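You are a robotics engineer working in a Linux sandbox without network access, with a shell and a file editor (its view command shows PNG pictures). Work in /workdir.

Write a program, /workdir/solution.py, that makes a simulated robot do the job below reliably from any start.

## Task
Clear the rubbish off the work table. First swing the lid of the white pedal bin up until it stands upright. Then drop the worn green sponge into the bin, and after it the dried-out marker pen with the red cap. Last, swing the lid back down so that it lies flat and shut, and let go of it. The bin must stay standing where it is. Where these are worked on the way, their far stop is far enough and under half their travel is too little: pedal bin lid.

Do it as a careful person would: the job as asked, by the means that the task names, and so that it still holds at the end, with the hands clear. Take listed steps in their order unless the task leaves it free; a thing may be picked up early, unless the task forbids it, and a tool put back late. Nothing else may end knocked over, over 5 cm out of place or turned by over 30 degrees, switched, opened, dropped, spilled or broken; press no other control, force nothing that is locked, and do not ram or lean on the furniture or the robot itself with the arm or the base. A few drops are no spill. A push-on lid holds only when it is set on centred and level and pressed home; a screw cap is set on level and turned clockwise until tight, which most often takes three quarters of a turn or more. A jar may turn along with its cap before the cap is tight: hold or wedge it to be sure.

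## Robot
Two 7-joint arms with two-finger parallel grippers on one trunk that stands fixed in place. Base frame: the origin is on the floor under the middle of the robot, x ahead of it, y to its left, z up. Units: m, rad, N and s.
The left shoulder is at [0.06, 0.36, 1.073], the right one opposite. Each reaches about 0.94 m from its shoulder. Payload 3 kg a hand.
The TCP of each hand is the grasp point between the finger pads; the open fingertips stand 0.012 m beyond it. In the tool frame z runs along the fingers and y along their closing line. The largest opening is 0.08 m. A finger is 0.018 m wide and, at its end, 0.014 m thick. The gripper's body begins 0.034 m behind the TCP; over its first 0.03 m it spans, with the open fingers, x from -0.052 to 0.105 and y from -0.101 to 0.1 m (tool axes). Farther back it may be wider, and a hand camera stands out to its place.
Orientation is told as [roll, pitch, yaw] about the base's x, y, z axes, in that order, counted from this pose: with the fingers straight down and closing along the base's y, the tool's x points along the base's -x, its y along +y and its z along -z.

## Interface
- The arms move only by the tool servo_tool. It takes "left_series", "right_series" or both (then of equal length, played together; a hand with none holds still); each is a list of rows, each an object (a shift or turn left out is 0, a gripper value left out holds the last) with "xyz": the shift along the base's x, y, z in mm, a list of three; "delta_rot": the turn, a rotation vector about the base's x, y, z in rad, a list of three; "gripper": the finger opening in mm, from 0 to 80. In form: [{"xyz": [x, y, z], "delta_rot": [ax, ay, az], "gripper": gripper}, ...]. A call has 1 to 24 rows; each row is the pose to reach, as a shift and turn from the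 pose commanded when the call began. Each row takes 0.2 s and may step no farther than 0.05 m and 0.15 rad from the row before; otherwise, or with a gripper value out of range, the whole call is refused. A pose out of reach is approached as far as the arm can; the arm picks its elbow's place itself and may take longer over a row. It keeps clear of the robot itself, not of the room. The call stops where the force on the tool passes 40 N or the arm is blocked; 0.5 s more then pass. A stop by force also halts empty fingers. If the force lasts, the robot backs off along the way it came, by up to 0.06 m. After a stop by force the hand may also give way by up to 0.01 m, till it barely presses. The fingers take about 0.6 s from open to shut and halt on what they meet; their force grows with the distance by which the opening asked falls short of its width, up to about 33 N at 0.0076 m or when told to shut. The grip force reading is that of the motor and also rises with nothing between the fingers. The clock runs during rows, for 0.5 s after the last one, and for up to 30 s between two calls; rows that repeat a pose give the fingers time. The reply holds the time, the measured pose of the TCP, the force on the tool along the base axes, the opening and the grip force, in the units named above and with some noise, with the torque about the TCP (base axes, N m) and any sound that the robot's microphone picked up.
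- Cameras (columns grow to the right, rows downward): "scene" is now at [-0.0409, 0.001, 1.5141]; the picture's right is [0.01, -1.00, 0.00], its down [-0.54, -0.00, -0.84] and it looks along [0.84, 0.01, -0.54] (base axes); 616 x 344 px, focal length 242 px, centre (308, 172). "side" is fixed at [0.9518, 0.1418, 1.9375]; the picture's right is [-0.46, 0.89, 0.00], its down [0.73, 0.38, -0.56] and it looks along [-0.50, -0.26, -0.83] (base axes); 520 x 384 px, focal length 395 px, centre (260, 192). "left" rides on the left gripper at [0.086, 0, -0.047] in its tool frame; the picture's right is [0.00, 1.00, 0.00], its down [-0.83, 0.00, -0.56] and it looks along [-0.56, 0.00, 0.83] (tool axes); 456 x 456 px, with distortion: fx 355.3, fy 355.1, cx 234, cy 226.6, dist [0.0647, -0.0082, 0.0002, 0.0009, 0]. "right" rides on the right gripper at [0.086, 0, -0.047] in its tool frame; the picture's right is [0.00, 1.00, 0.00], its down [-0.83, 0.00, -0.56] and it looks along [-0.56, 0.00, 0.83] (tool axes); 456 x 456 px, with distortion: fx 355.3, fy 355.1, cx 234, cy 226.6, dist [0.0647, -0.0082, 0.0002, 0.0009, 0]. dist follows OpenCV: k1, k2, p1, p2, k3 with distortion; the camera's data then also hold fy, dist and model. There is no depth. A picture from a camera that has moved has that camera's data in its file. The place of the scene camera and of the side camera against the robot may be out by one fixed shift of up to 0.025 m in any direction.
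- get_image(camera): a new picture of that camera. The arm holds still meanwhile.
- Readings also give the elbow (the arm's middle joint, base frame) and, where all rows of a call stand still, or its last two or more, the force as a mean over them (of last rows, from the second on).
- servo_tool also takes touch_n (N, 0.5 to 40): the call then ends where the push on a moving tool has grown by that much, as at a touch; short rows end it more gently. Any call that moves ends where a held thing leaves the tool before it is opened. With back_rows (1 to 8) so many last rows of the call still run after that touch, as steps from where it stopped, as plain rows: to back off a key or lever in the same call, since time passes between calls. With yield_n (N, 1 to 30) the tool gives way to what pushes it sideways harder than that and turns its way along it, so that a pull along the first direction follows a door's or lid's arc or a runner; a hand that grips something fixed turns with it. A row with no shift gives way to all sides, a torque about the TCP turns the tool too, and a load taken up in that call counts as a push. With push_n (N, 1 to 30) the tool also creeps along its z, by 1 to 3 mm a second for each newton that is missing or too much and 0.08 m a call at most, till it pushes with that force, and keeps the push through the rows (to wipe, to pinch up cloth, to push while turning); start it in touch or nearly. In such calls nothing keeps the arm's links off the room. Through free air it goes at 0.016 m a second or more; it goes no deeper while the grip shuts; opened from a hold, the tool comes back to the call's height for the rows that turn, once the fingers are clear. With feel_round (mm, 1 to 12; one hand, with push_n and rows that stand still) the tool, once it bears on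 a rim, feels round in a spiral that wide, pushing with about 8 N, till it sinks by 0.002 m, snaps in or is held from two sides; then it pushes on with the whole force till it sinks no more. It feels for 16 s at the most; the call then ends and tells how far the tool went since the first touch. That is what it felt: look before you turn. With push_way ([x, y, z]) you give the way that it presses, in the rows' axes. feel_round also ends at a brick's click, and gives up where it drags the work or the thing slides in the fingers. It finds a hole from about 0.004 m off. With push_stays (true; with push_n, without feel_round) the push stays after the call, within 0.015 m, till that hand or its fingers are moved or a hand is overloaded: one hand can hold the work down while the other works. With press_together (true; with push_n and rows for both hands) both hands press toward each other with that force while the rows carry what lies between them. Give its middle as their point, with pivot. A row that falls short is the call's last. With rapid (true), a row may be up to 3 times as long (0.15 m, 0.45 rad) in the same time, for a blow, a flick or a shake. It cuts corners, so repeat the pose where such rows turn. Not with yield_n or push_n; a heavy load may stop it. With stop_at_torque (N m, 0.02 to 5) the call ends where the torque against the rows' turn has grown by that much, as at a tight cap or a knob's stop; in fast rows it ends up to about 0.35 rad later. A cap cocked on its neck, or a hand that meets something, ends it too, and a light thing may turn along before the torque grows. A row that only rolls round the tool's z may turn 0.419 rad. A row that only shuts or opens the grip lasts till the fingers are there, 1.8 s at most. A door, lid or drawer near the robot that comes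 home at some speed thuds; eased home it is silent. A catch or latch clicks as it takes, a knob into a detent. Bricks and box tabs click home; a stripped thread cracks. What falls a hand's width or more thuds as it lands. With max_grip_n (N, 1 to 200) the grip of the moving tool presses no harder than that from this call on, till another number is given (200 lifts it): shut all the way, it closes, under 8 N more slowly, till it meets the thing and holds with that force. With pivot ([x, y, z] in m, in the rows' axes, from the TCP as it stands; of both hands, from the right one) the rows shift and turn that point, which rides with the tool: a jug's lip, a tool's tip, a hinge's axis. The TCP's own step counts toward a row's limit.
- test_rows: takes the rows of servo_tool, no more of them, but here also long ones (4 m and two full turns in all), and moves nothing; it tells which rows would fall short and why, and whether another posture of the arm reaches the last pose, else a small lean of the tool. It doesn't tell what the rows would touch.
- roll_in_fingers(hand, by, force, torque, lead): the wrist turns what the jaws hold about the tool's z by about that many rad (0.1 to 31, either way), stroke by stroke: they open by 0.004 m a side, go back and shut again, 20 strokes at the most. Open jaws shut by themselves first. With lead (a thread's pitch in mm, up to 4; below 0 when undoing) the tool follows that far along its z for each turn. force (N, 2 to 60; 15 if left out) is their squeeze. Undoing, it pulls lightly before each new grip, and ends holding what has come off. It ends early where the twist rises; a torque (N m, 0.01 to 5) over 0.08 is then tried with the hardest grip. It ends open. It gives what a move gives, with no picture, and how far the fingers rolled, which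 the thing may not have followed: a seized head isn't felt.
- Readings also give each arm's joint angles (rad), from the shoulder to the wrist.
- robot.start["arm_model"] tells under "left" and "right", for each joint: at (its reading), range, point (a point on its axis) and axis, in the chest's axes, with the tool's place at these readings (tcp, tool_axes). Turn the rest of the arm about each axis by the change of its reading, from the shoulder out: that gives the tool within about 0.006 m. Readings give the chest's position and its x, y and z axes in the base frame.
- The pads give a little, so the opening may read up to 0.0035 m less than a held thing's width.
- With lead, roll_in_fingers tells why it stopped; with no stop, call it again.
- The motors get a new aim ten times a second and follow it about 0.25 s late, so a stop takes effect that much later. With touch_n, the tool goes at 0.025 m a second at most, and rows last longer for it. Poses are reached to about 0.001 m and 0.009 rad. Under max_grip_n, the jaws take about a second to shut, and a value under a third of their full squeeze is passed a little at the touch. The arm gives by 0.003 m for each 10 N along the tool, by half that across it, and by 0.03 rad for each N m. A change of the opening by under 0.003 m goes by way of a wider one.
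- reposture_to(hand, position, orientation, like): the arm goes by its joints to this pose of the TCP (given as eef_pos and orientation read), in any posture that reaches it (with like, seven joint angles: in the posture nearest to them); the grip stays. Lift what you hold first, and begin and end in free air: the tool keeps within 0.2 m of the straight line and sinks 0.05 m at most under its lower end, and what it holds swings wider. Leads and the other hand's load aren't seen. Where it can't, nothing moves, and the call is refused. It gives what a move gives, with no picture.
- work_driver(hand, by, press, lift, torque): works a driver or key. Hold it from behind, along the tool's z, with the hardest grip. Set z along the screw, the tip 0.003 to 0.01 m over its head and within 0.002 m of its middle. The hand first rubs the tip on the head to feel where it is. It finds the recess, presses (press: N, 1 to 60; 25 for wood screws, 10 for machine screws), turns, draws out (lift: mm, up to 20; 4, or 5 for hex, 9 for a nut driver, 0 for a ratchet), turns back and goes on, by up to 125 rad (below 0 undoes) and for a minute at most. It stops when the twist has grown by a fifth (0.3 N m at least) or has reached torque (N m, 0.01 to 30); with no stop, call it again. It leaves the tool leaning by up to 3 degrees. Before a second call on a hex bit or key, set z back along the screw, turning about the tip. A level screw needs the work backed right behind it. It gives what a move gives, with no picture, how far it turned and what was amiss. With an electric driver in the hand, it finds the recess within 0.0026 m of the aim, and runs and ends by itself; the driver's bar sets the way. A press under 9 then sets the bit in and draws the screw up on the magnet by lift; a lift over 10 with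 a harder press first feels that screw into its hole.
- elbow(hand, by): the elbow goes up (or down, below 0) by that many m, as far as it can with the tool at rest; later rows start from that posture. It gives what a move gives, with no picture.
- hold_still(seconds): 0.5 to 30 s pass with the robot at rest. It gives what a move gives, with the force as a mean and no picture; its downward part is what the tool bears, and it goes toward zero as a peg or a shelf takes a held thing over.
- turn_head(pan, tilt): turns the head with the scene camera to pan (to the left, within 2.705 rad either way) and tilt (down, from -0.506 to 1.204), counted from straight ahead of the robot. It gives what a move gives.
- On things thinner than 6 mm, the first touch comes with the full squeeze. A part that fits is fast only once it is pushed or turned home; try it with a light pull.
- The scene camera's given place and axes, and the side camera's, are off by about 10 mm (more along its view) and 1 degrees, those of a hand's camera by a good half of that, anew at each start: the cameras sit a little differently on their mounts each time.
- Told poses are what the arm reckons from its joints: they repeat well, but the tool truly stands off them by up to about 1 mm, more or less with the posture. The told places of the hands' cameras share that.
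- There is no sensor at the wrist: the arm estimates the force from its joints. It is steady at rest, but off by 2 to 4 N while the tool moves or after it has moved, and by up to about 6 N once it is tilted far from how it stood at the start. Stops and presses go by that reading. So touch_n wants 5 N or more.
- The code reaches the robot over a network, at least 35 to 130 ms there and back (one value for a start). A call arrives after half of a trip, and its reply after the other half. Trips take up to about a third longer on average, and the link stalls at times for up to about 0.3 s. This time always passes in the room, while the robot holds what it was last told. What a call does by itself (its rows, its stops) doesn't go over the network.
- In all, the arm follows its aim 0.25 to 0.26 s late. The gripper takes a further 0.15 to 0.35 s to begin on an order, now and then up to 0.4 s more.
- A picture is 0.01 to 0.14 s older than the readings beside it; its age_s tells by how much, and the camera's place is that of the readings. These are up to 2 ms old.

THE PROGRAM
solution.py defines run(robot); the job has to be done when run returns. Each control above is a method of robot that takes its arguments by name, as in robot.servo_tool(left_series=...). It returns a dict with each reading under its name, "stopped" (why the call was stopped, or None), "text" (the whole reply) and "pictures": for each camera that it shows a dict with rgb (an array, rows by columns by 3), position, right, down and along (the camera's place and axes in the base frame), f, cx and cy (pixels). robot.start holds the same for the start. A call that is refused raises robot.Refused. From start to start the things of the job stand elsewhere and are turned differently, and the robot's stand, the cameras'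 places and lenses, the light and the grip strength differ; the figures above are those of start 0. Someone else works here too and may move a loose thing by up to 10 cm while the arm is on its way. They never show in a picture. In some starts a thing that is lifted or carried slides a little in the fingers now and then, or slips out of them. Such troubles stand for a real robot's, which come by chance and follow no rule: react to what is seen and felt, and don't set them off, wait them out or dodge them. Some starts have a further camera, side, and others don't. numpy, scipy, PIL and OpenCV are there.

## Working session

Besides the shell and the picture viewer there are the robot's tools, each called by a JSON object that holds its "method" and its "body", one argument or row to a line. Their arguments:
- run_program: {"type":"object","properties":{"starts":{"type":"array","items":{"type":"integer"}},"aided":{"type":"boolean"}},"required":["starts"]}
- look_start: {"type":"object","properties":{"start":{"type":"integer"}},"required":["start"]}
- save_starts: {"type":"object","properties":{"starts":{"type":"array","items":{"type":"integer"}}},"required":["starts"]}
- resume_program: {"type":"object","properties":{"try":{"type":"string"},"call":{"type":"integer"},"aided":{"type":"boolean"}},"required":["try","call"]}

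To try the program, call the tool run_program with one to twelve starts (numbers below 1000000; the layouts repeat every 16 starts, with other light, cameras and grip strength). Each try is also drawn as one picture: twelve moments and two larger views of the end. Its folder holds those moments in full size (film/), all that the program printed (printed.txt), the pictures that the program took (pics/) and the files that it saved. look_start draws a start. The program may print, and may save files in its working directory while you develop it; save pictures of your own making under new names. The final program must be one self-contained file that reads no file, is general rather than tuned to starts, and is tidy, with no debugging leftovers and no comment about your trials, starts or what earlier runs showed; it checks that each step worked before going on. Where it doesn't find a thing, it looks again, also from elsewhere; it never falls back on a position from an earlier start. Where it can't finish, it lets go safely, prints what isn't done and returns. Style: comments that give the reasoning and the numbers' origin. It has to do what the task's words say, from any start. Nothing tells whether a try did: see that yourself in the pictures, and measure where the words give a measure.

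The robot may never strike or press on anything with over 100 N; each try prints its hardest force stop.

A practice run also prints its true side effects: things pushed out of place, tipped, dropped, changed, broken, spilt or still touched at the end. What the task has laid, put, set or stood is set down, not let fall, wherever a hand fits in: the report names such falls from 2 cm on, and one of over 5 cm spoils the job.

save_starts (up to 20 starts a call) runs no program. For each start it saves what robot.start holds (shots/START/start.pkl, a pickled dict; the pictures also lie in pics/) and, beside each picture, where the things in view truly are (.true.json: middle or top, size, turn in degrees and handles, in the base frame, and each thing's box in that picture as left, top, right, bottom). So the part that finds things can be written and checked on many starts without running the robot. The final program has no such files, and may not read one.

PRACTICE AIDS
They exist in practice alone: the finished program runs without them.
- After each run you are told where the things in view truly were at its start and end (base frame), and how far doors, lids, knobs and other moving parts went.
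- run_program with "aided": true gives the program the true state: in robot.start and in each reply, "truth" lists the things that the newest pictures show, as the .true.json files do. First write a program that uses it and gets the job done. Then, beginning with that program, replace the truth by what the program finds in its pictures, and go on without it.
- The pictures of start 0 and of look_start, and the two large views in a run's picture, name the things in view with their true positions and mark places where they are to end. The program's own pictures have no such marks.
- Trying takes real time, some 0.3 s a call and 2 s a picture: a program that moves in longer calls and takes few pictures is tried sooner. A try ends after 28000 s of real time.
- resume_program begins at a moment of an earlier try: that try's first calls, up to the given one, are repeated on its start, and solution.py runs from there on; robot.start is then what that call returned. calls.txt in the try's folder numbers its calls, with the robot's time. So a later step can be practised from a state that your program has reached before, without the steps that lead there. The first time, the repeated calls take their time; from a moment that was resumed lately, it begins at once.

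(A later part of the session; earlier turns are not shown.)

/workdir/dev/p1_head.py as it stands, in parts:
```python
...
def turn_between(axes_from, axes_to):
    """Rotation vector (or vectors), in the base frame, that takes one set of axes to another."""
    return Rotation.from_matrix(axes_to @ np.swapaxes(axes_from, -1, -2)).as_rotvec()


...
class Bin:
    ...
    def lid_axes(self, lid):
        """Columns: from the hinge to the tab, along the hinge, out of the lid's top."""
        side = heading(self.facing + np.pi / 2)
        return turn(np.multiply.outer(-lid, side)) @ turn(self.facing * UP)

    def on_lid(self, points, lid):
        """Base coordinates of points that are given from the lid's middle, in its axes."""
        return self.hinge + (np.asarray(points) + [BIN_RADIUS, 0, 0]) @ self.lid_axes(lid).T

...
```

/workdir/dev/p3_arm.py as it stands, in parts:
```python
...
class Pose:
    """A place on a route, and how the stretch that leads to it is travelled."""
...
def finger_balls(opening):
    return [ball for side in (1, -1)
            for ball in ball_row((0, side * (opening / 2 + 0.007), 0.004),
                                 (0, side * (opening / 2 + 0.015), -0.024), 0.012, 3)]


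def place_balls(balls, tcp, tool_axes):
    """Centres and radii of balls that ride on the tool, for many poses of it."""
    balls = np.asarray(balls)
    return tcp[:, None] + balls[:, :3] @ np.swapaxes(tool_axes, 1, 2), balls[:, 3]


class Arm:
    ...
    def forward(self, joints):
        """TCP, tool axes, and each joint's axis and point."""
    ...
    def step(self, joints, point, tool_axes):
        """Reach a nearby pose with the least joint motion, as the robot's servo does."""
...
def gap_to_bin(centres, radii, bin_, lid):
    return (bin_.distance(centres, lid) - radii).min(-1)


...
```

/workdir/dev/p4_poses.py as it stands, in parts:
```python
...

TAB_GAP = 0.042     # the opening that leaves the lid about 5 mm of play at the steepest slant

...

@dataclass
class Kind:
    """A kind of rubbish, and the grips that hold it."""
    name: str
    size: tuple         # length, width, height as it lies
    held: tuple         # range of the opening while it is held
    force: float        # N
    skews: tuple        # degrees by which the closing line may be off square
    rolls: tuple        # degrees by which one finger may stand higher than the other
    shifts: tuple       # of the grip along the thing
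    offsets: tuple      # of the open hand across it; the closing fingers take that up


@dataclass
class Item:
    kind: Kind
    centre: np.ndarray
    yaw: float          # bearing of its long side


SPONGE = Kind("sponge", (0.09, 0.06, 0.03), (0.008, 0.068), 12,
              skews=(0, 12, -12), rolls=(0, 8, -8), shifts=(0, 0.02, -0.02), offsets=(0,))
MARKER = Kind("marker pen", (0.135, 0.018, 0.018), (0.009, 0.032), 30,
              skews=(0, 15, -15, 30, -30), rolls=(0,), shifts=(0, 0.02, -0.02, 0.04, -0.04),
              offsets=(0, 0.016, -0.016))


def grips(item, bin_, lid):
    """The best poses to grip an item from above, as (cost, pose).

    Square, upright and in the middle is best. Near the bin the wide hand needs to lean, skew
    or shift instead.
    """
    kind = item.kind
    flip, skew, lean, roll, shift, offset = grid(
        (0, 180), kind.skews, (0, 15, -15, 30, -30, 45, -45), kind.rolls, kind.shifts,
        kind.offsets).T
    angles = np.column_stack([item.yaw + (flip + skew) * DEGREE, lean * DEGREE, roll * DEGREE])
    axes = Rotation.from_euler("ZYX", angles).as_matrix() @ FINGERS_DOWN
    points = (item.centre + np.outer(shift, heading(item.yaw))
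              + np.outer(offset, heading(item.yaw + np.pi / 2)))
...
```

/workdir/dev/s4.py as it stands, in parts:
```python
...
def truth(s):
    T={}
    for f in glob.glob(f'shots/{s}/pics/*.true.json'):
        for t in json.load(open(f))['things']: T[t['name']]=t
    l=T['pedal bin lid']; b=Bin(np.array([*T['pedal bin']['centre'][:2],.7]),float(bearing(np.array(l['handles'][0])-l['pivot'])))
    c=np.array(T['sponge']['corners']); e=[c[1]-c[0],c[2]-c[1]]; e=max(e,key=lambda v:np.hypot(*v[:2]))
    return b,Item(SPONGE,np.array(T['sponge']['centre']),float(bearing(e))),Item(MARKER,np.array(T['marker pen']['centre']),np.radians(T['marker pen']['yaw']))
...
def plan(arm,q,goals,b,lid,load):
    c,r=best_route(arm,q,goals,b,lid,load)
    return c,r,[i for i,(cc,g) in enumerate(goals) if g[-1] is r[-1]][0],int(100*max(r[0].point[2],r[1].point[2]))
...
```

View /tmp/s.png

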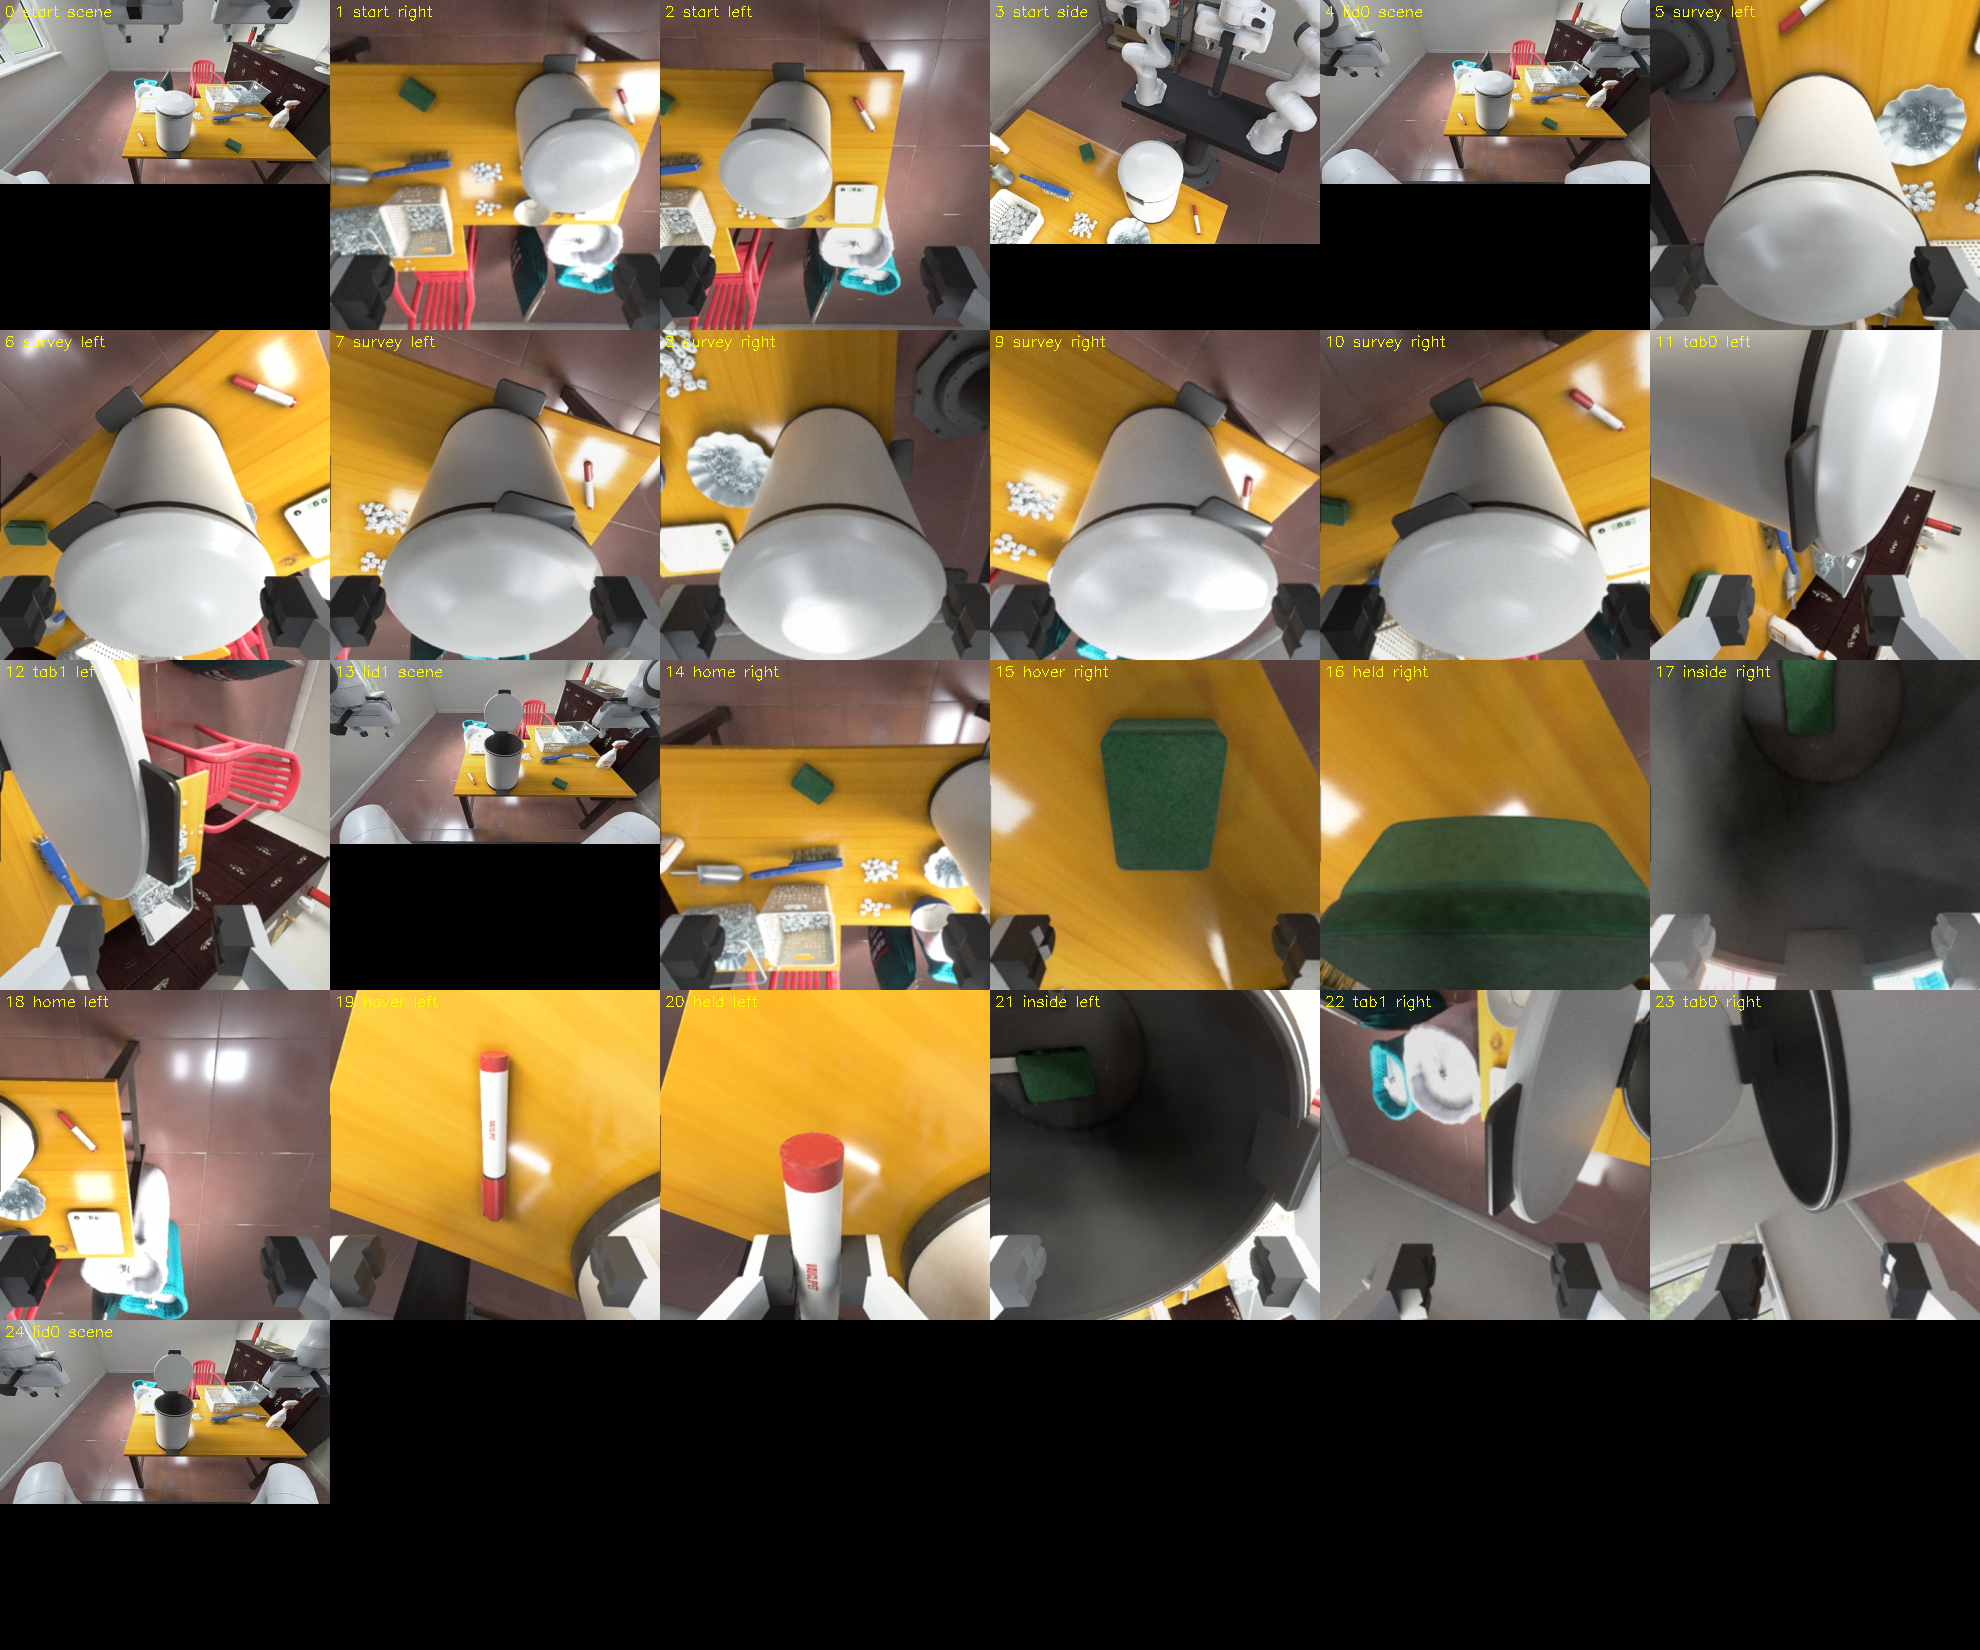

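```bash
cd /workdir; cat runs/005_start0/printed.txt | cut -c1-200; cat runs/004_start8/printed.txt | cut -c1-200;  python3 - <<'E'
import pickle,numpy as np
np.set_printoptions(precision=2,suppress=True,linewidth=200)
L=pickle.load(open('runs/005_start0/calls.pkl','rb'))
for i,(n,k,r) in enumerate(L):
    if n=='servo_tool':
        h='left' if 'left_series' in k else 'right'
        print(i,h[0],np.array(r[h+'_eef_pos']),np.array(r[h+'_orientation']),np.array(r[h+'_joint angles']),np.array(r[h+'_elbow']))
print(L[0][2]['arm_model']['left']['range'])
E
```

```text
cam {'left': array([ 0.08570686, -0.0002284 , -0.04697151]), 'right': array([ 0.08610103, -0.0003344 , -0.04670076])}
left cost 0.00 [ 0.716 -0.15   0.096  1.154  0.016  2.136  0.82 ]
right cost 0.00 [ 0.26  -0.403  0.113  1.395  0.054  2.145  0.393]
left cost 0.00 [ 0.543 -0.939 -0.417  2.244 -0.339  1.784  0.215]
left cost 0.00 [ 1.134  0.131 -0.799  1.649  0.105  1.405 -1.283]
left cost 0.00 [ 1.272 -0.26  -0.557  2.011 -0.14   1.351  0.108]
left cost 0.00 [ 1.283  0.098 -0.396  1.655  0.035  1.4    1.196]
right cost 0.00 [ 1.820e-01 -8.480e-01 -2.410e-01  2.258e+00 -1.850e-01  1.710e+00
 -2.000e-03]
right cost 0.00 [ 0.625 -0.079 -0.372  1.852 -0.03   1.368 -1.218]
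right cost 0.00 [ 0.653 -0.382 -0.112  2.168 -0.04   1.36   0.04 ]
right cost 0.00 [ 0.646 -0.079  0.152  1.859  0.012  1.36   1.234]
swing left 0.12051994539947639
False
lid 94.0
left cost 0.00 [ 0.998  0.531 -0.59   0.906 -0.084  1.169 -0.995]
sponge 0.019332631504839815 [ 0.545 -0.48   0.716]
grip 0.036 8.0 [-0.2, -2.1, -0.7]
lift 0.0331
right cost 0.43 [ 1.916 -0.586 -2.239  2.328 -0.869  0.611 -0.529]
over 0.0317
['heard: thud']
right cost 0.00 [ 1.203  0.279 -0.759  1.733  0.195  1.206  0.398]
marker pen 0.2440808648205406 [0.595 0.188 0.709]
grip 0.0158 32.7 [0.1, 1.3, 2.0]
lift 0.0158
left cost 1.17 [ 2.285 -1.155 -1.909  2.019 -1.311  1.103 -1.541]
over 0.0158
['heard: thud, thud']
left cost 0.34 [ 2.69  -0.625 -1.752  1.766 -0.976  1.155 -0.372]
swing right 0.026379059857233145
False
lid 91.6
right cost 0.11 [ 1.553 -0.513 -0.569  2.683 -1.71   1.068  0.518]
cam {'left': array([ 0.0856,  0.0003, -0.0471]), 'right': array([ 0.08610586,  0.0002724 , -0.04697231])}
left cost 0.00 [ 0.642 -0.314  0.12   1.47   0.042  1.983  0.773]
right cost 0.00 [ 0.063 -0.328  0.04   1.401  0.016  2.066  0.105]
left cost 0.00 [ 0.492 -0.922 -0.393  2.246 -0.321  1.768  0.178]
left cost 0.00 [ 1.021  0.183 -0.595  1.567  0.108  1.422 -1.276]
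left cost 0.00 [ 1.241 -0.176 -0.464  1.946 -0.079  1.354  0.063]
left cost 0.00 [ 1.281  0.164 -0.325  1.569  0.049  1.415  1.182]
right cost 0.00 [-2.000e-03 -8.200e-01 -1.400e-01  2.262e+00 -1.030e-01  1.693e+00
 -1.120e-01]
right cost 0.00 [ 0.412 -0.22  -0.243  2.007 -0.051  1.353 -1.232]
right cost 0.00 [ 0.354 -0.534  0.08   2.293  0.04   1.382 -0.038]
right cost 0.00 [ 0.271 -0.246  0.442  2.012  0.108  1.351  1.182]
swing left 100.01794453392604
Traceback (most recent call last):
  File "solution.py", line 538, in run
    do_swing(0,UPRIGHT)
    ~~~~~~~~^^^^^^^^^^^
  File "solution.py", line 526, in do_swing
    d.glide(h,r[3:4]); d.glide(h,r[4:-2]); d.glide(h,r[-2:-1]); print('heard' in d.readings['text']); d.glide(h,r[-1:]); lid=l
                       ~~~~~~~^^^^^^^^^^^
  File "solution.py", line 487, in glide
    raise Trouble(f"the {hand} hand fell short of its goal")
<run_path>.Trouble: the left hand fell short of its goal
1 l [0.33 0.18 1.4 ] [ 0. -0.  0.] [ 0.64 -0.53 -0.04  1.71 -0.02  1.95  0.6 ] [-0.01  0.41  1.39]
2 l [0.34 0.31 1.34] [-0.  0.  0.] [ 0.6  -0.78 -0.21  2.04 -0.15  1.86  0.4 ] [-0.07  0.47  1.36]
3 l [0.34 0.43 1.27] [-0.  0.  0.] [ 0.54 -0.94 -0.42  2.24 -0.34  1.78  0.21] [-0.1   0.5   1.32]
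4 r [ 0.34 -0.29  1.4 ] [0. 0. 0.] [ 0.24 -0.61  0.    1.77  0.    1.98  0.24] [-0.05 -0.39  1.38]
5 r [ 0.34 -0.36  1.34] [0. 0. 0.] [ 0.21 -0.75 -0.11  2.05 -0.07  1.84  0.11] [-0.09 -0.4   1.36]
6 r [ 0.34 -0.43  1.27] [-0.   -0.   -0.01] [ 0.16 -0.85 -0.23  2.26 -0.18  1.71 -0.01] [-0.12 -0.41  1.34]
9 l [0.43 0.33 1.24] [ 0.01  0.   -0.53] [ 0.82 -0.71 -0.5   2.19 -0.32  1.59 -0.12] [-0.01  0.5   1.36]
10 l [0.52 0.23 1.22] [-0.    0.01 -1.08] [ 1.09 -0.36 -0.69  1.98 -0.23  1.45 -0.62] [0.08 0.43 1.39]
11 l [0.61 0.13 1.19] [-0.01 -0.01 -1.61] [ 1.13  0.13 -0.8   1.65  0.1   1.41 -1.28] [0.16 0.3  1.38]
13 l [0.56 0.11 1.19] [-0.   -0.   -1.28] [ 1.22 -0.04 -0.74  1.8  -0.02  1.37 -0.8 ] [0.13 0.33 1.39]
14 l [0.5  0.09 1.19] [-0.   -0.   -0.97] [ 1.23 -0.16 -0.63  1.92 -0.1   1.36 -0.34] [0.11 0.36 1.4 ]
15 l [0.45 0.06 1.19] [ 0.   -0.   -0.65] [ 1.27 -0.26 -0.56  2.01 -0.14  1.35  0.11] [0.1  0.39 1.4 ]
17 l [0.44 0.01 1.19] [-0.    0.01 -0.33] [ 1.26 -0.14 -0.49  1.91 -0.07  1.36  0.46] [0.1  0.35 1.4 ]
18 l [ 0.43 -0.05  1.19] [ 0.   -0.   -0.01] [ 1.27 -0.03 -0.43  1.8  -0.01  1.37  0.83] [0.11 0.31 1.39]
19 l [ 0.42 -0.11  1.19] [ 0.   -0.    0.31] [ 1.28  0.1  -0.4   1.66  0.04  1.4   1.2 ] [0.12 0.27 1.38]
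21 l [0.4  0.07 1.21] [-0.01 -0.    0.21] [ 1.28 -0.43 -0.46  2.1  -0.19  1.43  1.08] [0.08 0.43 1.39]
22 l [0.37 0.25 1.24] [ 0.  -0.   0.1] [ 1.13 -0.86 -0.48  2.26 -0.36  1.67  0.87] [0.01 0.55 1.34]
23 l [0.34 0.43 1.27] [0.01 0.   0.  ] [ 1.   -1.14 -0.56  2.21 -0.55  1.96  0.53] [-0.04  0.6   1.27]
24 r [ 0.42 -0.36  1.24] [-0.01  0.    0.49] [ 0.38 -0.64 -0.27  2.2  -0.17  1.56 -0.33] [-0.05 -0.43  1.37]
25 r [ 0.5  -0.3   1.22] [ 0.   -0.01  0.99] [ 0.54 -0.39 -0.33  2.08 -0.12  1.42 -0.74] [ 0.03 -0.41  1.4 ]
26 r [ 0.58 -0.23  1.19] [0.01 0.   1.48] [ 0.62 -0.08 -0.37  1.85 -0.03  1.37 -1.22] [ 0.12 -0.35  1.39]
28 r [ 0.54 -0.2   1.19] [-0.01  0.    1.16] [ 0.64 -0.21 -0.29  1.99 -0.07  1.35 -0.79] [ 0.08 -0.37  1.4 ]
29 r [ 0.49 -0.17  1.19] [ 0.   -0.    0.84] [ 0.67 -0.3  -0.22  2.09 -0.07  1.35 -0.37] [ 0.06 -0.39  1.4 ]
30 r [ 0.44 -0.14  1.19] [0.   0.   0.52] [ 0.65 -0.38 -0.11  2.17 -0.04  1.36  0.04] [ 0.03 -0.39  1.4 ]
32 r [ 0.44 -0.08  1.19] [-0.    0.01  0.2 ] [ 0.64 -0.29 -0.01  2.09 -0.    1.35  0.43] [ 0.05 -0.37  1.4 ]
33 r [ 0.44 -0.03  1.19] [ 0.    0.   -0.12] [ 0.64 -0.2   0.08  1.99  0.02  1.35  0.83] [ 0.07 -0.34  1.4 ]
34 r [0.43 0.03 1.19] [ 0.    0.   -0.44] [ 0.65 -0.08  0.15  1.86  0.01  1.36  1.23] [ 0.1  -0.32  1.39]
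36 r [ 0.4  -0.12  1.22] [ 0.   -0.   -0.29] [ 0.61 -0.46 -0.01  2.16 -0.    1.43  0.89] [ 0.01 -0.4   1.39]
37 r [ 0.37 -0.28  1.24] [ 0.    0.   -0.15] [ 0.55 -0.75 -0.19  2.29 -0.13  1.59  0.56] [-0.07 -0.46  1.36]
38 r [ 0.34 -0.43  1.27] [-0.  0.  0.] [ 0.51 -0.93 -0.4   2.24 -0.33  1.77  0.19] [-0.11 -0.49  1.32]
39 l [0.34 0.43 1.27] [0.01 0.   0.  ] [ 1.   -1.14 -0.56  2.21 -0.55  1.96  0.52] [-0.04  0.6   1.27]
40 l [0.36 0.27 1.21] [ 0.33 -0.19 -0.51] [ 1.23 -1.05 -0.43  2.5  -0.75  1.63  0.48] [0.01 0.59 1.29]
41 l [0.39 0.11 1.15] [ 0.71 -0.19 -1.06] [ 1.43 -0.69 -0.43  2.56 -1.06  1.27  0.45] [0.07 0.51 1.36]
42 l [ 0.41 -0.05  1.09] [ 1.05  0.   -1.58] [ 1.49 -0.18 -0.42  2.4  -1.45  0.93  0.46] [0.1  0.35 1.4 ]
44 l [ 0.46 -0.05  1.06] [ 1.05 -0.01 -1.57] [ 1.42 -0.04 -0.48  2.32 -1.53  0.79  0.52] [0.11 0.31 1.39]
45 l [ 0.6  -0.05  1.29] [ 0.83  0.   -1.57] [ 1.38  0.05 -0.65  1.72 -0.69  0.84 -0.5 ] [0.13 0.29 1.39]
46 l [ 0.72 -0.05  1.31] [ 0.74  0.   -1.57] [ 1.03  0.51 -0.62  1.07 -0.1   1.   -0.97] [0.21 0.2  1.32]
47 l [ 0.74 -0.05  1.31] [ 0.72 -0.01 -1.57] [ 0.94  0.61 -0.58  0.92 -0.04  1.06 -1.01] [0.24 0.2  1.29]
48 l [ 0.71 -0.05  1.36] [ 0.71  0.01 -1.57] [ 1.    0.53 -0.59  0.91 -0.08  1.17 -0.99] [0.22 0.2  1.31]
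50 l [0.58 0.11 1.33] [ 0.49 -0.13 -1.05] [ 1.24 -0.15 -0.61  1.68 -0.5   1.28 -0.33] [0.11 0.36 1.4 ]
51 l [0.46 0.27 1.3 ] [ 0.22 -0.14 -0.52] [ 1.11 -0.67 -0.52  2.05 -0.55  1.58  0.13] [0.03 0.5  1.36]
52 l [0.34 0.43 1.27] [-0.01  0.01 -0.  ] [ 0.8  -1.04 -0.52  2.22 -0.45  1.87  0.38] [-0.07  0.56  1.3 ]
53 l [0.34 0.43 1.27] [-0.    0.01 -0.  ] [ 0.8  -1.03 -0.52  2.22 -0.45  1.87  0.38] [-0.07  0.56  1.3 ]
56 r [ 0.41 -0.45  1.12] [-0.01  0.    0.29] [ 0.61 -0.84 -0.68  2.51 -0.51  1.37 -0.07] [-0.07 -0.51  1.33]
57 r [ 0.48 -0.46  0.97] [0.01 0.   0.59] [ 0.92 -0.48 -1.18  2.56 -0.59  0.88 -0.4 ] [ 0.05 -0.5   1.37]
58 r [ 0.55 -0.48  0.82] [-0.01 -0.    0.89] [ 1.91 -0.59 -2.23  2.33 -0.89  0.6  -0.52] [ 0.19 -0.54  1.31]
60 r [ 0.55 -0.48  0.71] [0.   0.   0.89] [ 2.11 -0.82 -2.49  2.2  -1.14  0.51 -0.36] [ 0.24 -0.57  1.24]
61 r [ 0.54 -0.48  0.71] [0.   0.   0.89] [ 2.11 -0.82 -2.49  2.2  -1.14  0.51 -0.36] [ 0.24 -0.57  1.24]
62 r [ 0.54 -0.48  0.82] [0.   0.01 0.89] [ 1.92 -0.59 -2.24  2.33 -0.87  0.61 -0.53] [ 0.19 -0.54  1.31]
64 r [ 0.54 -0.48  1.14] [-0.   -0.    0.89] [ 1.02 -0.47 -1.08  2.08 -0.43  1.32 -0.8 ] [ 0.06 -0.49  1.37]
65 r [ 0.6  -0.05  1.14] [0. 0. 0.] [ 1.21  0.27 -0.78  1.62  0.2   1.33  0.39] [ 0.16 -0.25  1.36]
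66 r [ 0.6  -0.05  1.14] [ 0.    0.   -0.01] [ 1.21  0.26 -0.78  1.62  0.19  1.33  0.4 ] [ 0.16 -0.25  1.36]
67 r [ 0.6  -0.05  1.09] [-0.01 -0.01 -0.01] [ 1.2   0.28 -0.76  1.73  0.2   1.21  0.4 ] [ 0.16 -0.24  1.36]
68 r [ 0.6  -0.05  1.09] [-0.01 -0.01 -0.01] [ 1.2   0.28 -0.76  1.73  0.2   1.21  0.4 ] [ 0.17 -0.25  1.36]
70 r [ 0.51 -0.18  1.15] [-0. -0.  0.] [ 1.25 -0.33 -0.77  2.1  -0.24  1.28  0.57] [ 0.1  -0.42  1.39]
71 r [ 0.43 -0.3   1.21] [ 0.   -0.   -0.01] [ 1.04 -0.78 -0.61  2.26 -0.42  1.56  0.59] [ 0.01 -0.53  1.34]
72 r [ 0.34 -0.43  1.27] [0. 0. 0.] [ 0.87 -1.08 -0.53  2.22 -0.49  1.89  0.42] [-0.07 -0.57  1.29]
74 l [0.43 0.35 1.12] [ 0.    0.01 -0.86] [ 1.17 -1.   -0.86  2.45 -0.7   1.51 -0.19] [0.03 0.6  1.29]
75 l [0.52 0.28 0.97] [-0.01  0.   -1.71] [ 1.72 -0.92 -1.44  2.37 -1.    1.21 -0.83] [0.18 0.59 1.27]
76 l [0.61 0.2  0.81] [ 0.    0.   -2.57] [ 2.29 -1.16 -1.91  2.02 -1.31  1.11 -1.54] [0.32 0.54 1.17]
78 l [0.61 0.2  0.72] [ 0.   -0.   -2.56] [ 2.38 -1.29 -2.08  1.93 -1.46  1.   -1.49] [0.34 0.52 1.12]
79 l [0.61 0.2  0.72] [-0.   -0.01 -2.56] [ 2.39 -1.29 -2.08  1.93 -1.45  1.01 -1.5 ] [0.34 0.52 1.12]
80 l [0.61 0.2  0.82] [ 0.    0.   -2.57] [ 2.29 -1.16 -1.91  2.02 -1.31  1.1  -1.54] [0.32 0.54 1.18]
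82 l [0.61 0.2  1.15] [ 0.    0.   -2.57] [ 2.15 -0.88 -1.36  1.76 -0.86  1.61 -1.72] [0.25 0.51 1.29]
83 l [ 0.6  -0.03  1.15] [ 0.35 -0.   -1.57] [ 2.69 -0.59 -1.71  1.68 -0.92  1.24 -0.43] [0.26 0.37 1.33]
84 l [ 0.6  -0.03  1.15] [ 0.34  0.01 -1.57] [ 2.69 -0.6  -1.71  1.67 -0.92  1.25 -0.43] [0.26 0.37 1.33]
85 l [ 0.6  -0.03  1.1 ] [ 0.35 -0.   -1.57] [ 2.69 -0.62 -1.75  1.77 -0.98  1.15 -0.37] [0.27 0.37 1.32]
86 l [ 0.6  -0.03  1.1 ] [ 0.35 -0.   -1.57] [ 2.69 -0.62 -1.75  1.77 -0.98  1.16 -0.37] [0.27 0.37 1.32]
88 l [0.51 0.12 1.16] [ 0.24 -0.07 -1.05] [ 1.84 -0.64 -1.05  2.13 -0.8   1.32  0.01] [0.17 0.49 1.35]
89 l [0.43 0.28 1.21] [ 0.1  -0.07 -0.52] [ 1.39 -0.97 -0.7   2.28 -0.69  1.66  0.35] [0.07 0.59 1.3 ]
90 l [0.34 0.43 1.27] [0. 0. 0.] [ 1.05 -1.17 -0.56  2.2  -0.57  1.98  0.56] [-0.03  0.61  1.26]
91 r [ 0.34 -0.43  1.27] [0. 0. 0.] [ 0.86 -1.07 -0.53  2.22 -0.48  1.9   0.42] [-0.07 -0.57  1.29]
92 r [ 0.47 -0.3   1.3 ] [-0.17 -0.09  0.52] [ 1.21 -0.72 -0.62  1.99 -0.59  1.68  0.1 ] [ 0.05 -0.53  1.35]
93 r [ 0.59 -0.18  1.33] [-0.37 -0.1   1.05] [ 1.55 -0.27 -0.96  1.63 -0.51  1.41 -0.44] [ 0.13 -0.4   1.39]
94 r [ 0.72 -0.05  1.37] [-0.54  0.    1.57] [ 1.04  0.54 -0.94  0.91  0.29  1.35 -1.26] [ 0.22 -0.22  1.32]
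96 r [ 0.75 -0.05  1.31] [-0.54 -0.    1.57] [ 1.02  0.58 -0.91  1.    0.3   1.22 -1.28] [ 0.23 -0.21  1.31]
97 r [ 0.52 -0.05  1.21] [-0.91 -0.    1.57] [ 1.6  -0.49 -0.76  2.27 -1.33  0.94 -0.07] [ 0.12 -0.45  1.38]
98 r [ 0.47 -0.05  1.09] [-1.1   0.    1.56] [ 1.54 -0.4  -0.7   2.56 -1.76  0.92  0.5 ] [ 0.11 -0.42  1.39]
99 r [ 0.46 -0.05  1.06] [-1.14  0.    1.57] [ 1.54 -0.34 -0.7   2.59 -1.84  0.92  0.61] [ 0.11 -0.41  1.39]
100 r [ 0.41 -0.05  1.09] [-1.13  0.    1.57] [ 1.55 -0.51 -0.57  2.68 -1.71  1.07  0.52] [ 0.1  -0.46  1.38]
102 r [ 0.39 -0.18  1.15] [-0.77 -0.21  1.07] [ 1.43 -0.95 -0.48  2.72 -1.21  1.38  0.43] [ 0.07 -0.58  1.32]
103 r [ 0.36 -0.3   1.21] [-0.35 -0.21  0.51] [ 1.25 -1.18 -0.46  2.54 -0.84  1.71  0.47] [ 0.01 -0.62  1.26]
104 r [ 0.34 -0.43  1.27] [-0.  0. -0.] [ 1.07 -1.18 -0.57  2.2  -0.58  2.    0.58] [-0.03 -0.62  1.26]
105 r [ 0.34 -0.43  1.27] [-0.  0. -0.] [ 1.07 -1.18 -0.57  2.2  -0.58  2.    0.58] [-0.03 -0.62  1.26]
[[-2.86234, 2.86234], [-1.72788, 1.72788], [-2.86234, 2.86234], [0.10472, 3.03687], [-2.86234, 2.86234], [-0.57596, 3.12414], [-3.64774, 2.07694]]
```

```bash
cd /workdir; python3 - <<'E'
import re
s=open('dev/p4_poses.py').read()
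a=s.index('TAB_GAP = 0.042'); b=s.index('@dataclass\nclass Kind')
new='''@dataclass
class Cradle:
    """A way to keep the lid's tab loosely between the fingers.

    A hand that turned with the lid all the way would run out of joint range. So it slants
    against the lid: down onto it when shut, and up from under it when upright.
    """
    cost: float
    flip: int           # the side of the tab on which the camera is
    slants: tuple       # degrees, with the lid shut and upright
    opening: float      # leaves the lid 9 mm of play at the steeper slant

    def pose(self, bin_, lid, back=0.0, pace=0.015):
        slant = np.interp(lid, [0, UPRIGHT], self.slants) * DEGREE
        along = np.array([-np.cos(slant), 0, -np.sin(slant)])    # in the lid's axes
        across = np.array([-np.sin(slant), 0, np.cos(slant)])
        # The tab stands 23 mm out from the wall, so at first only 15 mm of it go between the
        # fingers. Once the wall is out of the way, they reach in under the lid itself.
        depth = np.interp(lid, [3 * DEGREE, 15 * DEGREE], [0.015, 0.030])
        # The lower finger bears the lid: at the tab's edge while it slants down, else with
        # its tip, under the lid's body, which is 4 mm lower. It keeps 4 mm below that.
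        lower = min(0, (depth * np.sin(slant) - 0.004) / np.cos(slant)) - 0.004
        tcp = ([TAB_REACH, 0, 0] + (depth - FINGERTIP - back) * along
               + (lower + self.opening / 2) * across)
        axes = np.column_stack([np.cross(self.flip * across, along), self.flip * across, along])
        return Pose(bin_.on_lid(tcp, lid), bin_.lid_axes(lid) @ axes, pace, lid)

    def swing(self, bin_, first, last):
        """Poses: before the tab, at it, along the arc, at the arc's end, and back from it."""
        # Chords of 5 degrees stay within 0.3 mm of the arc. The last one is taken at 6 mm a
        # second, so that the lid comes home without a thud.
        return ([replace(self.pose(bin_, first, back=0.06, pace=0.035), lid=None),
                 self.pose(bin_, first, pace=0.01)]
                + [self.pose(bin_, lid) for lid in np.linspace(first, last, 20)[1:-1]]
                + [self.pose(bin_, last, pace=0.0012), self.pose(bin_, last, 0.06, pace=0.01)])


CRADLES = [Cradle(cost, flip, slants, opening) for flip in (1, -1) for cost, slants, opening
           in ((0.0, (25, -35), 0.038), (0.1, (30, -45), 0.048), (0.6, (35, -48), 0.051))]


'''
open('dev/p4_poses.py','w').write(s[:a]+new+s[b:])
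E
cat > dev/s5.py <<'E'
import sys; sys.path.insert(0,'dev')
from s4 import *
np.set_printoptions(precision=2,suppress=True,linewidth=200)
for s in range(16):
    st=pickle.load(open(f'shots/{s}/start.pkl','rb')); b,sp,mk=truth(s)
    print(s,np.array(st['chest position']),b.foot,'%.0f'%np.degrees(b.facing),sp.centre,'%.0f'%np.degrees(sp.yaw),mk.centre,'%.0f'%np.degrees(mk.yaw),list(st['pictures']),np.array(st['left_eef_pos']),np.array(st['right_eef_pos']),st['head pan, tilt'])
a=Arm(st,'left')
for q in ([-0.245,-0.85,0,2.26,0,1.7,-0.245],[-0.2,-0.5,0,2.0,0,1.64,-0.2],[-0.2,-0.2,0,1.75,0,1.59,-0.2]):
    p,R=a.forward(np.array([q]))[:2]; print(p,turn_between(FINGERS_DOWN,R))
    p,R=Arm(st,'right').forward(np.array([q]))[:2]; print(p,turn_between(FINGERS_DOWN,R))
E
python3 dev/s5.py
```

```text
0 [-0.   -0.    1.07] [ 0.6  -0.05  0.7 ] 180 [ 0.55 -0.48  0.72] 51 [0.59 0.19 0.71] -147 ['scene', 'right', 'left', 'side'] [0.33 0.06 1.47] [ 0.35 -0.22  1.47] [0.009, 0.567]
1 [ 0.   -0.    1.07] [0.6 0.  0.7] 180 [ 0.56 -0.3   0.72] -61 [0.58 0.28 0.71] 146 ['scene', 'right', 'left', 'side'] [0.31 0.14 1.48] [ 0.44 -0.2   1.42] [-0.328, 0.738]
2 [0.   0.   1.07] [0.6  0.05 0.7 ] 180 [ 0.68 -0.16  0.72] -8 [0.61 0.35 0.71] -15 ['scene', 'right', 'left', 'side'] [0.29 0.17 1.49] [ 0.33 -0.08  1.42] [-0.07, 0.723]
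3 [0.   0.   1.07] [ 0.6  -0.05  0.7 ] 180 [ 0.59 -0.38  0.72] 30 [0.53 0.25 0.71] -171 ['scene', 'right', 'left', 'side'] [0.39 0.14 1.42] [ 0.43 -0.21  1.42] [-0.346, 0.724]
4 [ 0.   -0.    1.07] [ 0.57 -0.09  0.7 ] -178 [ 0.69 -0.36  0.72] 61 [0.51 0.15 0.71] -72 ['scene', 'right', 'left', 'side'] [0.39 0.12 1.42] [ 0.35 -0.22  1.47] [-0.042, 0.611]
5 [-0.    0.    1.07] [ 0.6  -0.05  0.7 ] 180 [ 0.59 -0.39  0.72] -37 [0.64 0.14 0.71] 138 ['scene', 'right', 'left', 'side'] [0.32 0.09 1.46] [ 0.41 -0.26  1.42] [-0.337, 0.756]
6 [0.   0.   1.07] [ 0.65 -0.05  0.7 ] 180 [ 0.69 -0.26  0.72] -63 [0.76 0.22 0.71] -164 ['scene', 'right', 'left', 'side'] [0.31 0.13 1.47] [ 0.3  -0.15  1.46] [0.133, 0.511]
7 [-0.   -0.    1.07] [ 0.6 -0.1  0.7] 180 [ 0.53 -0.36  0.72] 46 [0.56 0.13 0.71] 104 ['scene', 'right', 'left', 'side'] [0.33 0.07 1.47] [ 0.4  -0.27  1.42] [-0.424, 0.639]
8 [-0.    0.    1.07] [ 0.58 -0.11  0.7 ] 96 [ 0.66 -0.56  0.72] 27 [0.66 0.11 0.71] 28 ['scene', 'right', 'left', 'side'] [0.33 0.08 1.42] [ 0.42 -0.32  1.45] [-0.391, 0.728]
9 [-0.   -0.    1.07] [0.6 0.  0.7] 180 [ 0.62 -0.47  0.72] -22 [0.7  0.29 0.71] 94 ['scene', 'right', 'left', 'side'] [0.4  0.11 1.42] [ 0.44 -0.2   1.42] [-0.075, 0.634]
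10 [-0.    0.    1.07] [0.65 0.   0.7 ] 180 [ 0.66 -0.2   0.72] 14 [0.69 0.22 0.71] -54 ['scene', 'right', 'left', 'side'] [0.38 0.16 1.42] [ 0.43 -0.22  1.42] [-0.033, 0.607]
11 [-0.   -0.    1.07] [0.6 0.  0.7] 180 [ 0.64 -0.25  0.72] -35 [0.52 0.21 0.71] -179 ['scene', 'right', 'left', 'side'] [0.38 0.16 1.42] [ 0.38 -0.16  1.42] [0.08, 0.606]
12 [-0.    0.    1.07] [0.65 0.   0.7 ] 180 [ 0.6  -0.27  0.72] 35 [0.68 0.26 0.71] -50 ['scene', 'right', 'left', 'side'] [0.44 0.21 1.42] [ 0.32 -0.1   1.47] [0.302, 0.684]
13 [ 0.   -0.    1.07] [ 0.55 -0.1   0.7 ] 180 [ 0.46 -0.51  0.72] -63 [0.56 0.15 0.71] 173 ['scene', 'right', 'left', 'side'] [0.33 0.03 1.45] [ 0.39 -0.29  1.42] [-0.34, 0.74]
14 [ 0.   -0.    1.07] [ 0.55 -0.05  0.7 ] 180 [ 0.46 -0.42  0.72] 74 [0.47 0.23 0.71] 54 ['scene', 'right', 'left', 'side'] [0.32 0.1  1.46] [ 0.28 -0.18  1.5 ] [-0.079, 0.667]
15 [0.   0.   1.07] [ 0.57 -0.11  0.7 ] -95 [ 0.58 -0.47  0.72] 26 [0.58 0.22 0.71] -21 ['scene', 'right', 'left', 'side'] [0.33 0.07 1.47] [ 0.37 -0.31  1.42] [-0.112, 0.726]
[[0.33 0.43 1.28]] [[ 0.01 -0.03  0.  ]]
[[ 0.33 -0.43  1.28]] [[-0.01 -0.03  0.  ]]
[[0.44 0.44 1.29]] [[ 0. -0.  0.]]
[[ 0.44 -0.44  1.29]] [[-0. -0.  0.]]
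[[0.54 0.46 1.28]] [[ 0. -0.  0.]]
[[ 0.54 -0.46  1.28]] [[-0. -0.  0.]]
```

```bash
cd /workdir; cat > dev/s6.py <<'E'
import sys; sys.path.insert(0,'dev')
from s4 import *
np.set_printoptions(precision=2,suppress=True,linewidth=200)
st=pickle.load(open(f'shots/0/start.pkl','rb')); arms={h:Arm(st,h) for h in HANDS}
def homeq(p,q3):
    a=arms['left']; q=np.array([[-0.245-q3*.7,-0.85,q3,2.26,0,1.7,-0.245]])
    for i in range(40):
        q[0,2]=q3; q=a.step(q,np.array([p]),FINGERS_DOWN[None])
    return q[0]
H={'A0':homeq((.34,.43,1.27),0),'A-.4':homeq((.34,.43,1.27),-.4),'A+.4':homeq((.34,.43,1.27),.4),'B0':homeq((.42,.43,1.25),0)}
for k,v in H.items(): print(k,v)
rng=np.random.default_rng(1)
bins=[truth(s)[0] for s in (0,6,13,8,15)]
for i in range(6): bins.append(Bin(np.array([rng.uniform(.55,.66),rng.uniform(-.15,.15),.7]),np.radians(rng.uniform(80,110))))
for i in range(4): bins.append(Bin(np.array([rng.uniform(.5,.7),rng.uniform(-.15,.15),.7]),np.radians(rng.uniform(120,200))))
for b in bins:
    out=[]
    for k,q in H.items():
        o=[]
        for f,l in ((0,UPRIGHT),(UPRIGHT,0)):
            best=None
            for h in HANDS:
                c,r,i,j=plan(arms[h],q,[(c.cost,c.swing(b,f,l)) for c in CRADLES],b,f,finger_balls(.08))
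                if best is None or c<best[0]: best=c,h,i
                if c<0.5: break
            o.append('%6.2f%s%d'%(best[0],best[1][0],best[2]))
        out.append(k+' '+' '.join(o))
    print(b.foot[:2],'%4.0f'%np.degrees(b.facing),' | '.join(out),flush=True)
E
time python3 dev/s6.py
```

```text
A0 [-0.24 -0.81  0.    2.26 -0.    1.69 -0.24]
A-.4 [ 0.5  -0.92 -0.4   2.24 -0.32  1.77  0.18]
A+.4 [-0.99 -0.92  0.4   2.24  0.32  1.77 -0.67]
B0 [-0.19 -0.59  0.    2.18 -0.    1.55 -0.19]
[ 0.6  -0.05]  180 A0   0.10l1   0.17l1 | A-.4   0.10l1   0.17l1 | A+.4   0.21l1   0.17l1 | B0   0.20l1   0.18l1
[ 0.65 -0.05]  180 A0   0.20r1   0.17r4 | A-.4   0.12r4   0.17r4 | A+.4   0.14r4   0.20r4 | B0   0.16r4   0.18r4
[ 0.55 -0.1 ]  180 A0   0.10l1   0.17l1 | A-.4   0.10l1   0.17l1 | A+.4   0.78l1   0.17l1 | B0   0.10l1   0.18l1
[ 0.58 -0.11]   96 A0   0.41l4   0.47l4 | A-.4   0.67l5   0.58l4 | A+.4   0.68l5   0.52l1 | B0   0.42l4   0.47l4
[ 0.57 -0.11]  -95 A0   0.00r0   0.09r0 | A-.4   0.00r0   0.09r0 | A+.4   0.00r0   0.09r0 | B0   0.00r0   0.11r0
[0.61 0.14]   84 A0   0.00l3   0.09l3 | A-.4   0.10l4   0.09l3 | A+.4   0.00l3   0.09l3 | B0   0.00l3   0.12l3
[ 0.65 -0.06]   93 A0 100.00l0 100.06l0 | A-.4 100.00l0 100.06l0 | A+.4 100.00l0 100.12l3 | B0 100.00l0 100.32l3
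[ 0.64 -0.03]   96 A0   0.58l4   0.57l4 | A-.4   0.69l5   0.73l5 | A+.4   0.52l4   0.54l1 | B0   0.59l4   0.59l4
[0.55 0.08]   96 A0   0.00l3   0.09l3 | A-.4   0.00l3   0.09l3 | A+.4   0.10l3   0.09l3 | B0   0.00l3   0.11l3
[0.59 0.09]   89 A0   0.00l3   0.09l3 | A-.4   0.00l3   0.09l3 | A+.4   0.00l3   0.09l3 | B0   0.00l3   0.11l3
[ 0.6  -0.11]   92 A0 100.00l0 100.16r3 | A-.4 100.00l0 100.06l0 | A+.4 100.00l0 100.07l3 | B0 100.00l0 100.32l3
[ 0.54 -0.07]  180 A0   0.10l0   0.17l1 | A-.4   0.10l1   0.15l0 | A+.4   0.73r4   0.17l1 | B0   0.20l1   0.19l1
[ 0.56 -0.  ]  198 A0   0.00l0   0.05l0 | A-.4   0.00l0   0.05l0 | A+.4   0.61l1   0.05l0 | B0   0.00l0   0.06l0
[0.69 0.07]  163 A0   1.01l5   1.30l2 | A-.4   0.65l2   0.72l2 | A+.4   0.86l5   0.86l5 | B0   1.09l2   1.41l2
[ 0.56 -0.1 ]  198 A0   0.10l1   0.20l1 | A-.4   0.11l1   0.18l1 | A+.4   0.64l1   0.18l1 | B0   0.10l1   0.22l1
real	1m43.068s
user	1m42.487s
sys	0m0.129s
```

```bash
cd /workdir; python3 - <<'E'
s=open('dev/p4_poses.py').read()
s=s.replace('''    flip: int           # the side of the tab on which the camera is
''','''    flip: int           # the side of the tab on which the camera is
    skew: float         # degrees by which the fingers come from one side
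''')
a=s.index('        tcp = ([TAB_REACH'); b=s.index('        return Pose(bin_.on_lid')
s=s[:a]+'''        # Skewed fingers take the tab 15 mm off its middle, or its corner would meet the palm,
        # and their leading corner goes no deeper than a square tip would.
        aside = np.sin(self.skew * DEGREE)
        tips = ([TAB_REACH, -0.035 * aside, 0] + (depth - abs(aside) * FINGER_WIDTH / 2) * along
                + (lower + self.opening / 2) * across)
        along = np.cos(self.skew * DEGREE) * along + [0, aside, 0]
        tcp = tips - (FINGERTIP + back) * along
        axes = np.column_stack([np.cross(self.flip * across, along), self.flip * across, along])
'''+s[b:]
a=s.index('CRADLES ='); b=s.index('@dataclass\nclass Kind')
s=s[:a]+'''CRADLES = [Cradle(cost + abs(skew) / 30, flip, skew, slants, opening)
           for flip in (1, -1) for skew in (0, 25, -25) for cost, slants, opening
           in ((0.0, (25, -35), 0.038), (0.1, (30, -45), 0.048), (0.6, (35, -48), 0.051))]


'''+s[b:]
open('dev/p4_poses.py','w').write(s)
E
cat > dev/s6.py <<'E'
import sys; sys.path.insert(0,'dev')
from s4 import *
np.set_printoptions(precision=2,suppress=True,linewidth=200)
st=pickle.load(open(f'shots/0/start.pkl','rb')); arms={h:Arm(st,h) for h in HANDS}
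q=np.array([-0.24,-0.81,0,2.26,0,1.69,-0.24])
rng=np.random.default_rng(1)
bins=[Bin(np.array([x,y,.7]),np.radians(f)) for x,y,f in ((.6,-.11,92),(.65,-.06,93),(.57,-.12,84),(.59,-.13,84),(.65,-.15,90),(.57,-.1,60),(.57,-.1,135),(.57,-.1,-135),(.57,-.1,-60),(.57,-.1,0),(.5,0,180),(.72,0,180))]
for b in bins:
        o=[]; t=time.time()
        for f,l in ((0,UPRIGHT),(UPRIGHT,0)):
            for h in HANDS:
                c,r,i,j=plan(arms[h],q,[(c.cost,c.swing(b,f,l)) for c in CRADLES],b,f,finger_balls(.08))
                o.append('%6.2f%s f%2d s%3d %d'%(c,h[0],CRADLES[i].flip,CRADLES[i].skew,CRADLES[i].slants[0]))
        print(b.foot[:2],'%4.0f'%np.degrees(b.facing),' | '.join(o),'t%.1f'%(time.time()-t),flush=True)
# hand clearance at the lid
b=bins[0]
for c in CRADLES:
    g=[]
    for lid in np.linspace(0,UPRIGHT,40):
        p=c.pose(b,lid); g.append(gap_to_bin(*place_balls(HAND_BALLS,p.point[None],p.axes[None]),b,lid)[0])
    print(c.flip,c.skew,c.slants,'%.3f at %d'%(min(g),np.argmin(g)))
E
time python3 dev/s6.py
```

```text
[ 0.6  -0.11]   92   0.83l f-1 s-25 25 |   1.53r f-1 s-25 25 |   1.08l f-1 s-25 30 |   0.84r f-1 s-25 25 t1.1
[ 0.65 -0.06]   93   0.83l f-1 s-25 25 |   1.93r f-1 s-25 30 |   0.85l f-1 s-25 25 |   1.24r f-1 s-25 30 t1.1
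[ 0.57 -0.12]   84   0.64l f-1 s  0 35 |   1.53r f-1 s-25 25 |   0.72l f-1 s  0 35 |   0.93r f-1 s-25 25 t1.1
[ 0.59 -0.13]   84   0.83l f-1 s-25 25 |   1.53r f-1 s-25 25 |   0.83l f-1 s-25 25 |   0.93r f-1 s-25 25 t1.1
[ 0.65 -0.15]   90   2.10l f-1 s-25 35 |   1.13r f-1 s-25 30 |   2.18l f 1 s-25 35 |   0.83r f-1 s-25 25 t1.1
[ 0.57 -0.1 ]   60   0.83l f-1 s-25 25 | 100.40r f-1 s  0 25 |   0.83l f-1 s-25 25 | 100.62r f 1 s  0 25 t3.4
[ 0.57 -0.1 ]  135   0.35l f-1 s  0 30 |   0.10r f-1 s  0 25 |   0.69l f-1 s  0 30 |   0.06r f-1 s  0 25 t1.0
[ 0.57 -0.1 ] -135   0.83l f 1 s 25 25 |   0.88r f 1 s-25 25 |   0.83l f 1 s 25 25 |   0.88r f 1 s-25 25 t1.0
[ 0.57 -0.1 ]  -60 100.10l f 1 s  0 25 |   0.00r f 1 s  0 25 | 101.02l f-1 s  0 25 |   0.10r f 1 s  0 25 t3.5
[ 0.57 -0.1 ]    0 100.10l f-1 s  0 25 | 100.40r f-1 s  0 30 | 100.04l f-1 s  0 25 | 100.06r f 1 s  0 25 t5.5
[0.5 0. ]  180   0.40l f 1 s  0 30 |   0.40r f-1 s  0 30 |   0.23l f 1 s  0 25 |   0.23r f-1 s  0 25 t0.9
[0.72 0.  ]  180 100.00l f 1 s  0 25 | 100.00r f 1 s  0 25 | 100.12l f 1 s  0 25 | 100.32r f-1 s  0 25 t5.4
1 0 (25, -35) 0.004 at 25
1 0 (30, -45) 0.005 at 26
1 0 (35, -48) 0.004 at 7
1 25 (25, -35) 0.014 at 28
1 25 (30, -45) 0.014 at 29
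1 25 (35, -48) 0.014 at 7
1 -25 (25, -35) 0.014 at 28
1 -25 (30, -45) 0.014 at 29
1 -25 (35, -48) 0.014 at 7
-1 0 (25, -35) 0.004 at 25
-1 0 (30, -45) 0.005 at 26
-1 0 (35, -48) 0.004 at 7
-1 25 (25, -35) 0.014 at 28
-1 25 (30, -45) 0.014 at 29
-1 25 (35, -48) 0.014 at 7
-1 -25 (25, -35) 0.014 at 28
-1 -25 (30, -45) 0.014 at 29
-1 -25 (35, -48) 0.014 at 7
real	0m26.866s
user	0m26.636s
sys	0m0.153s
```

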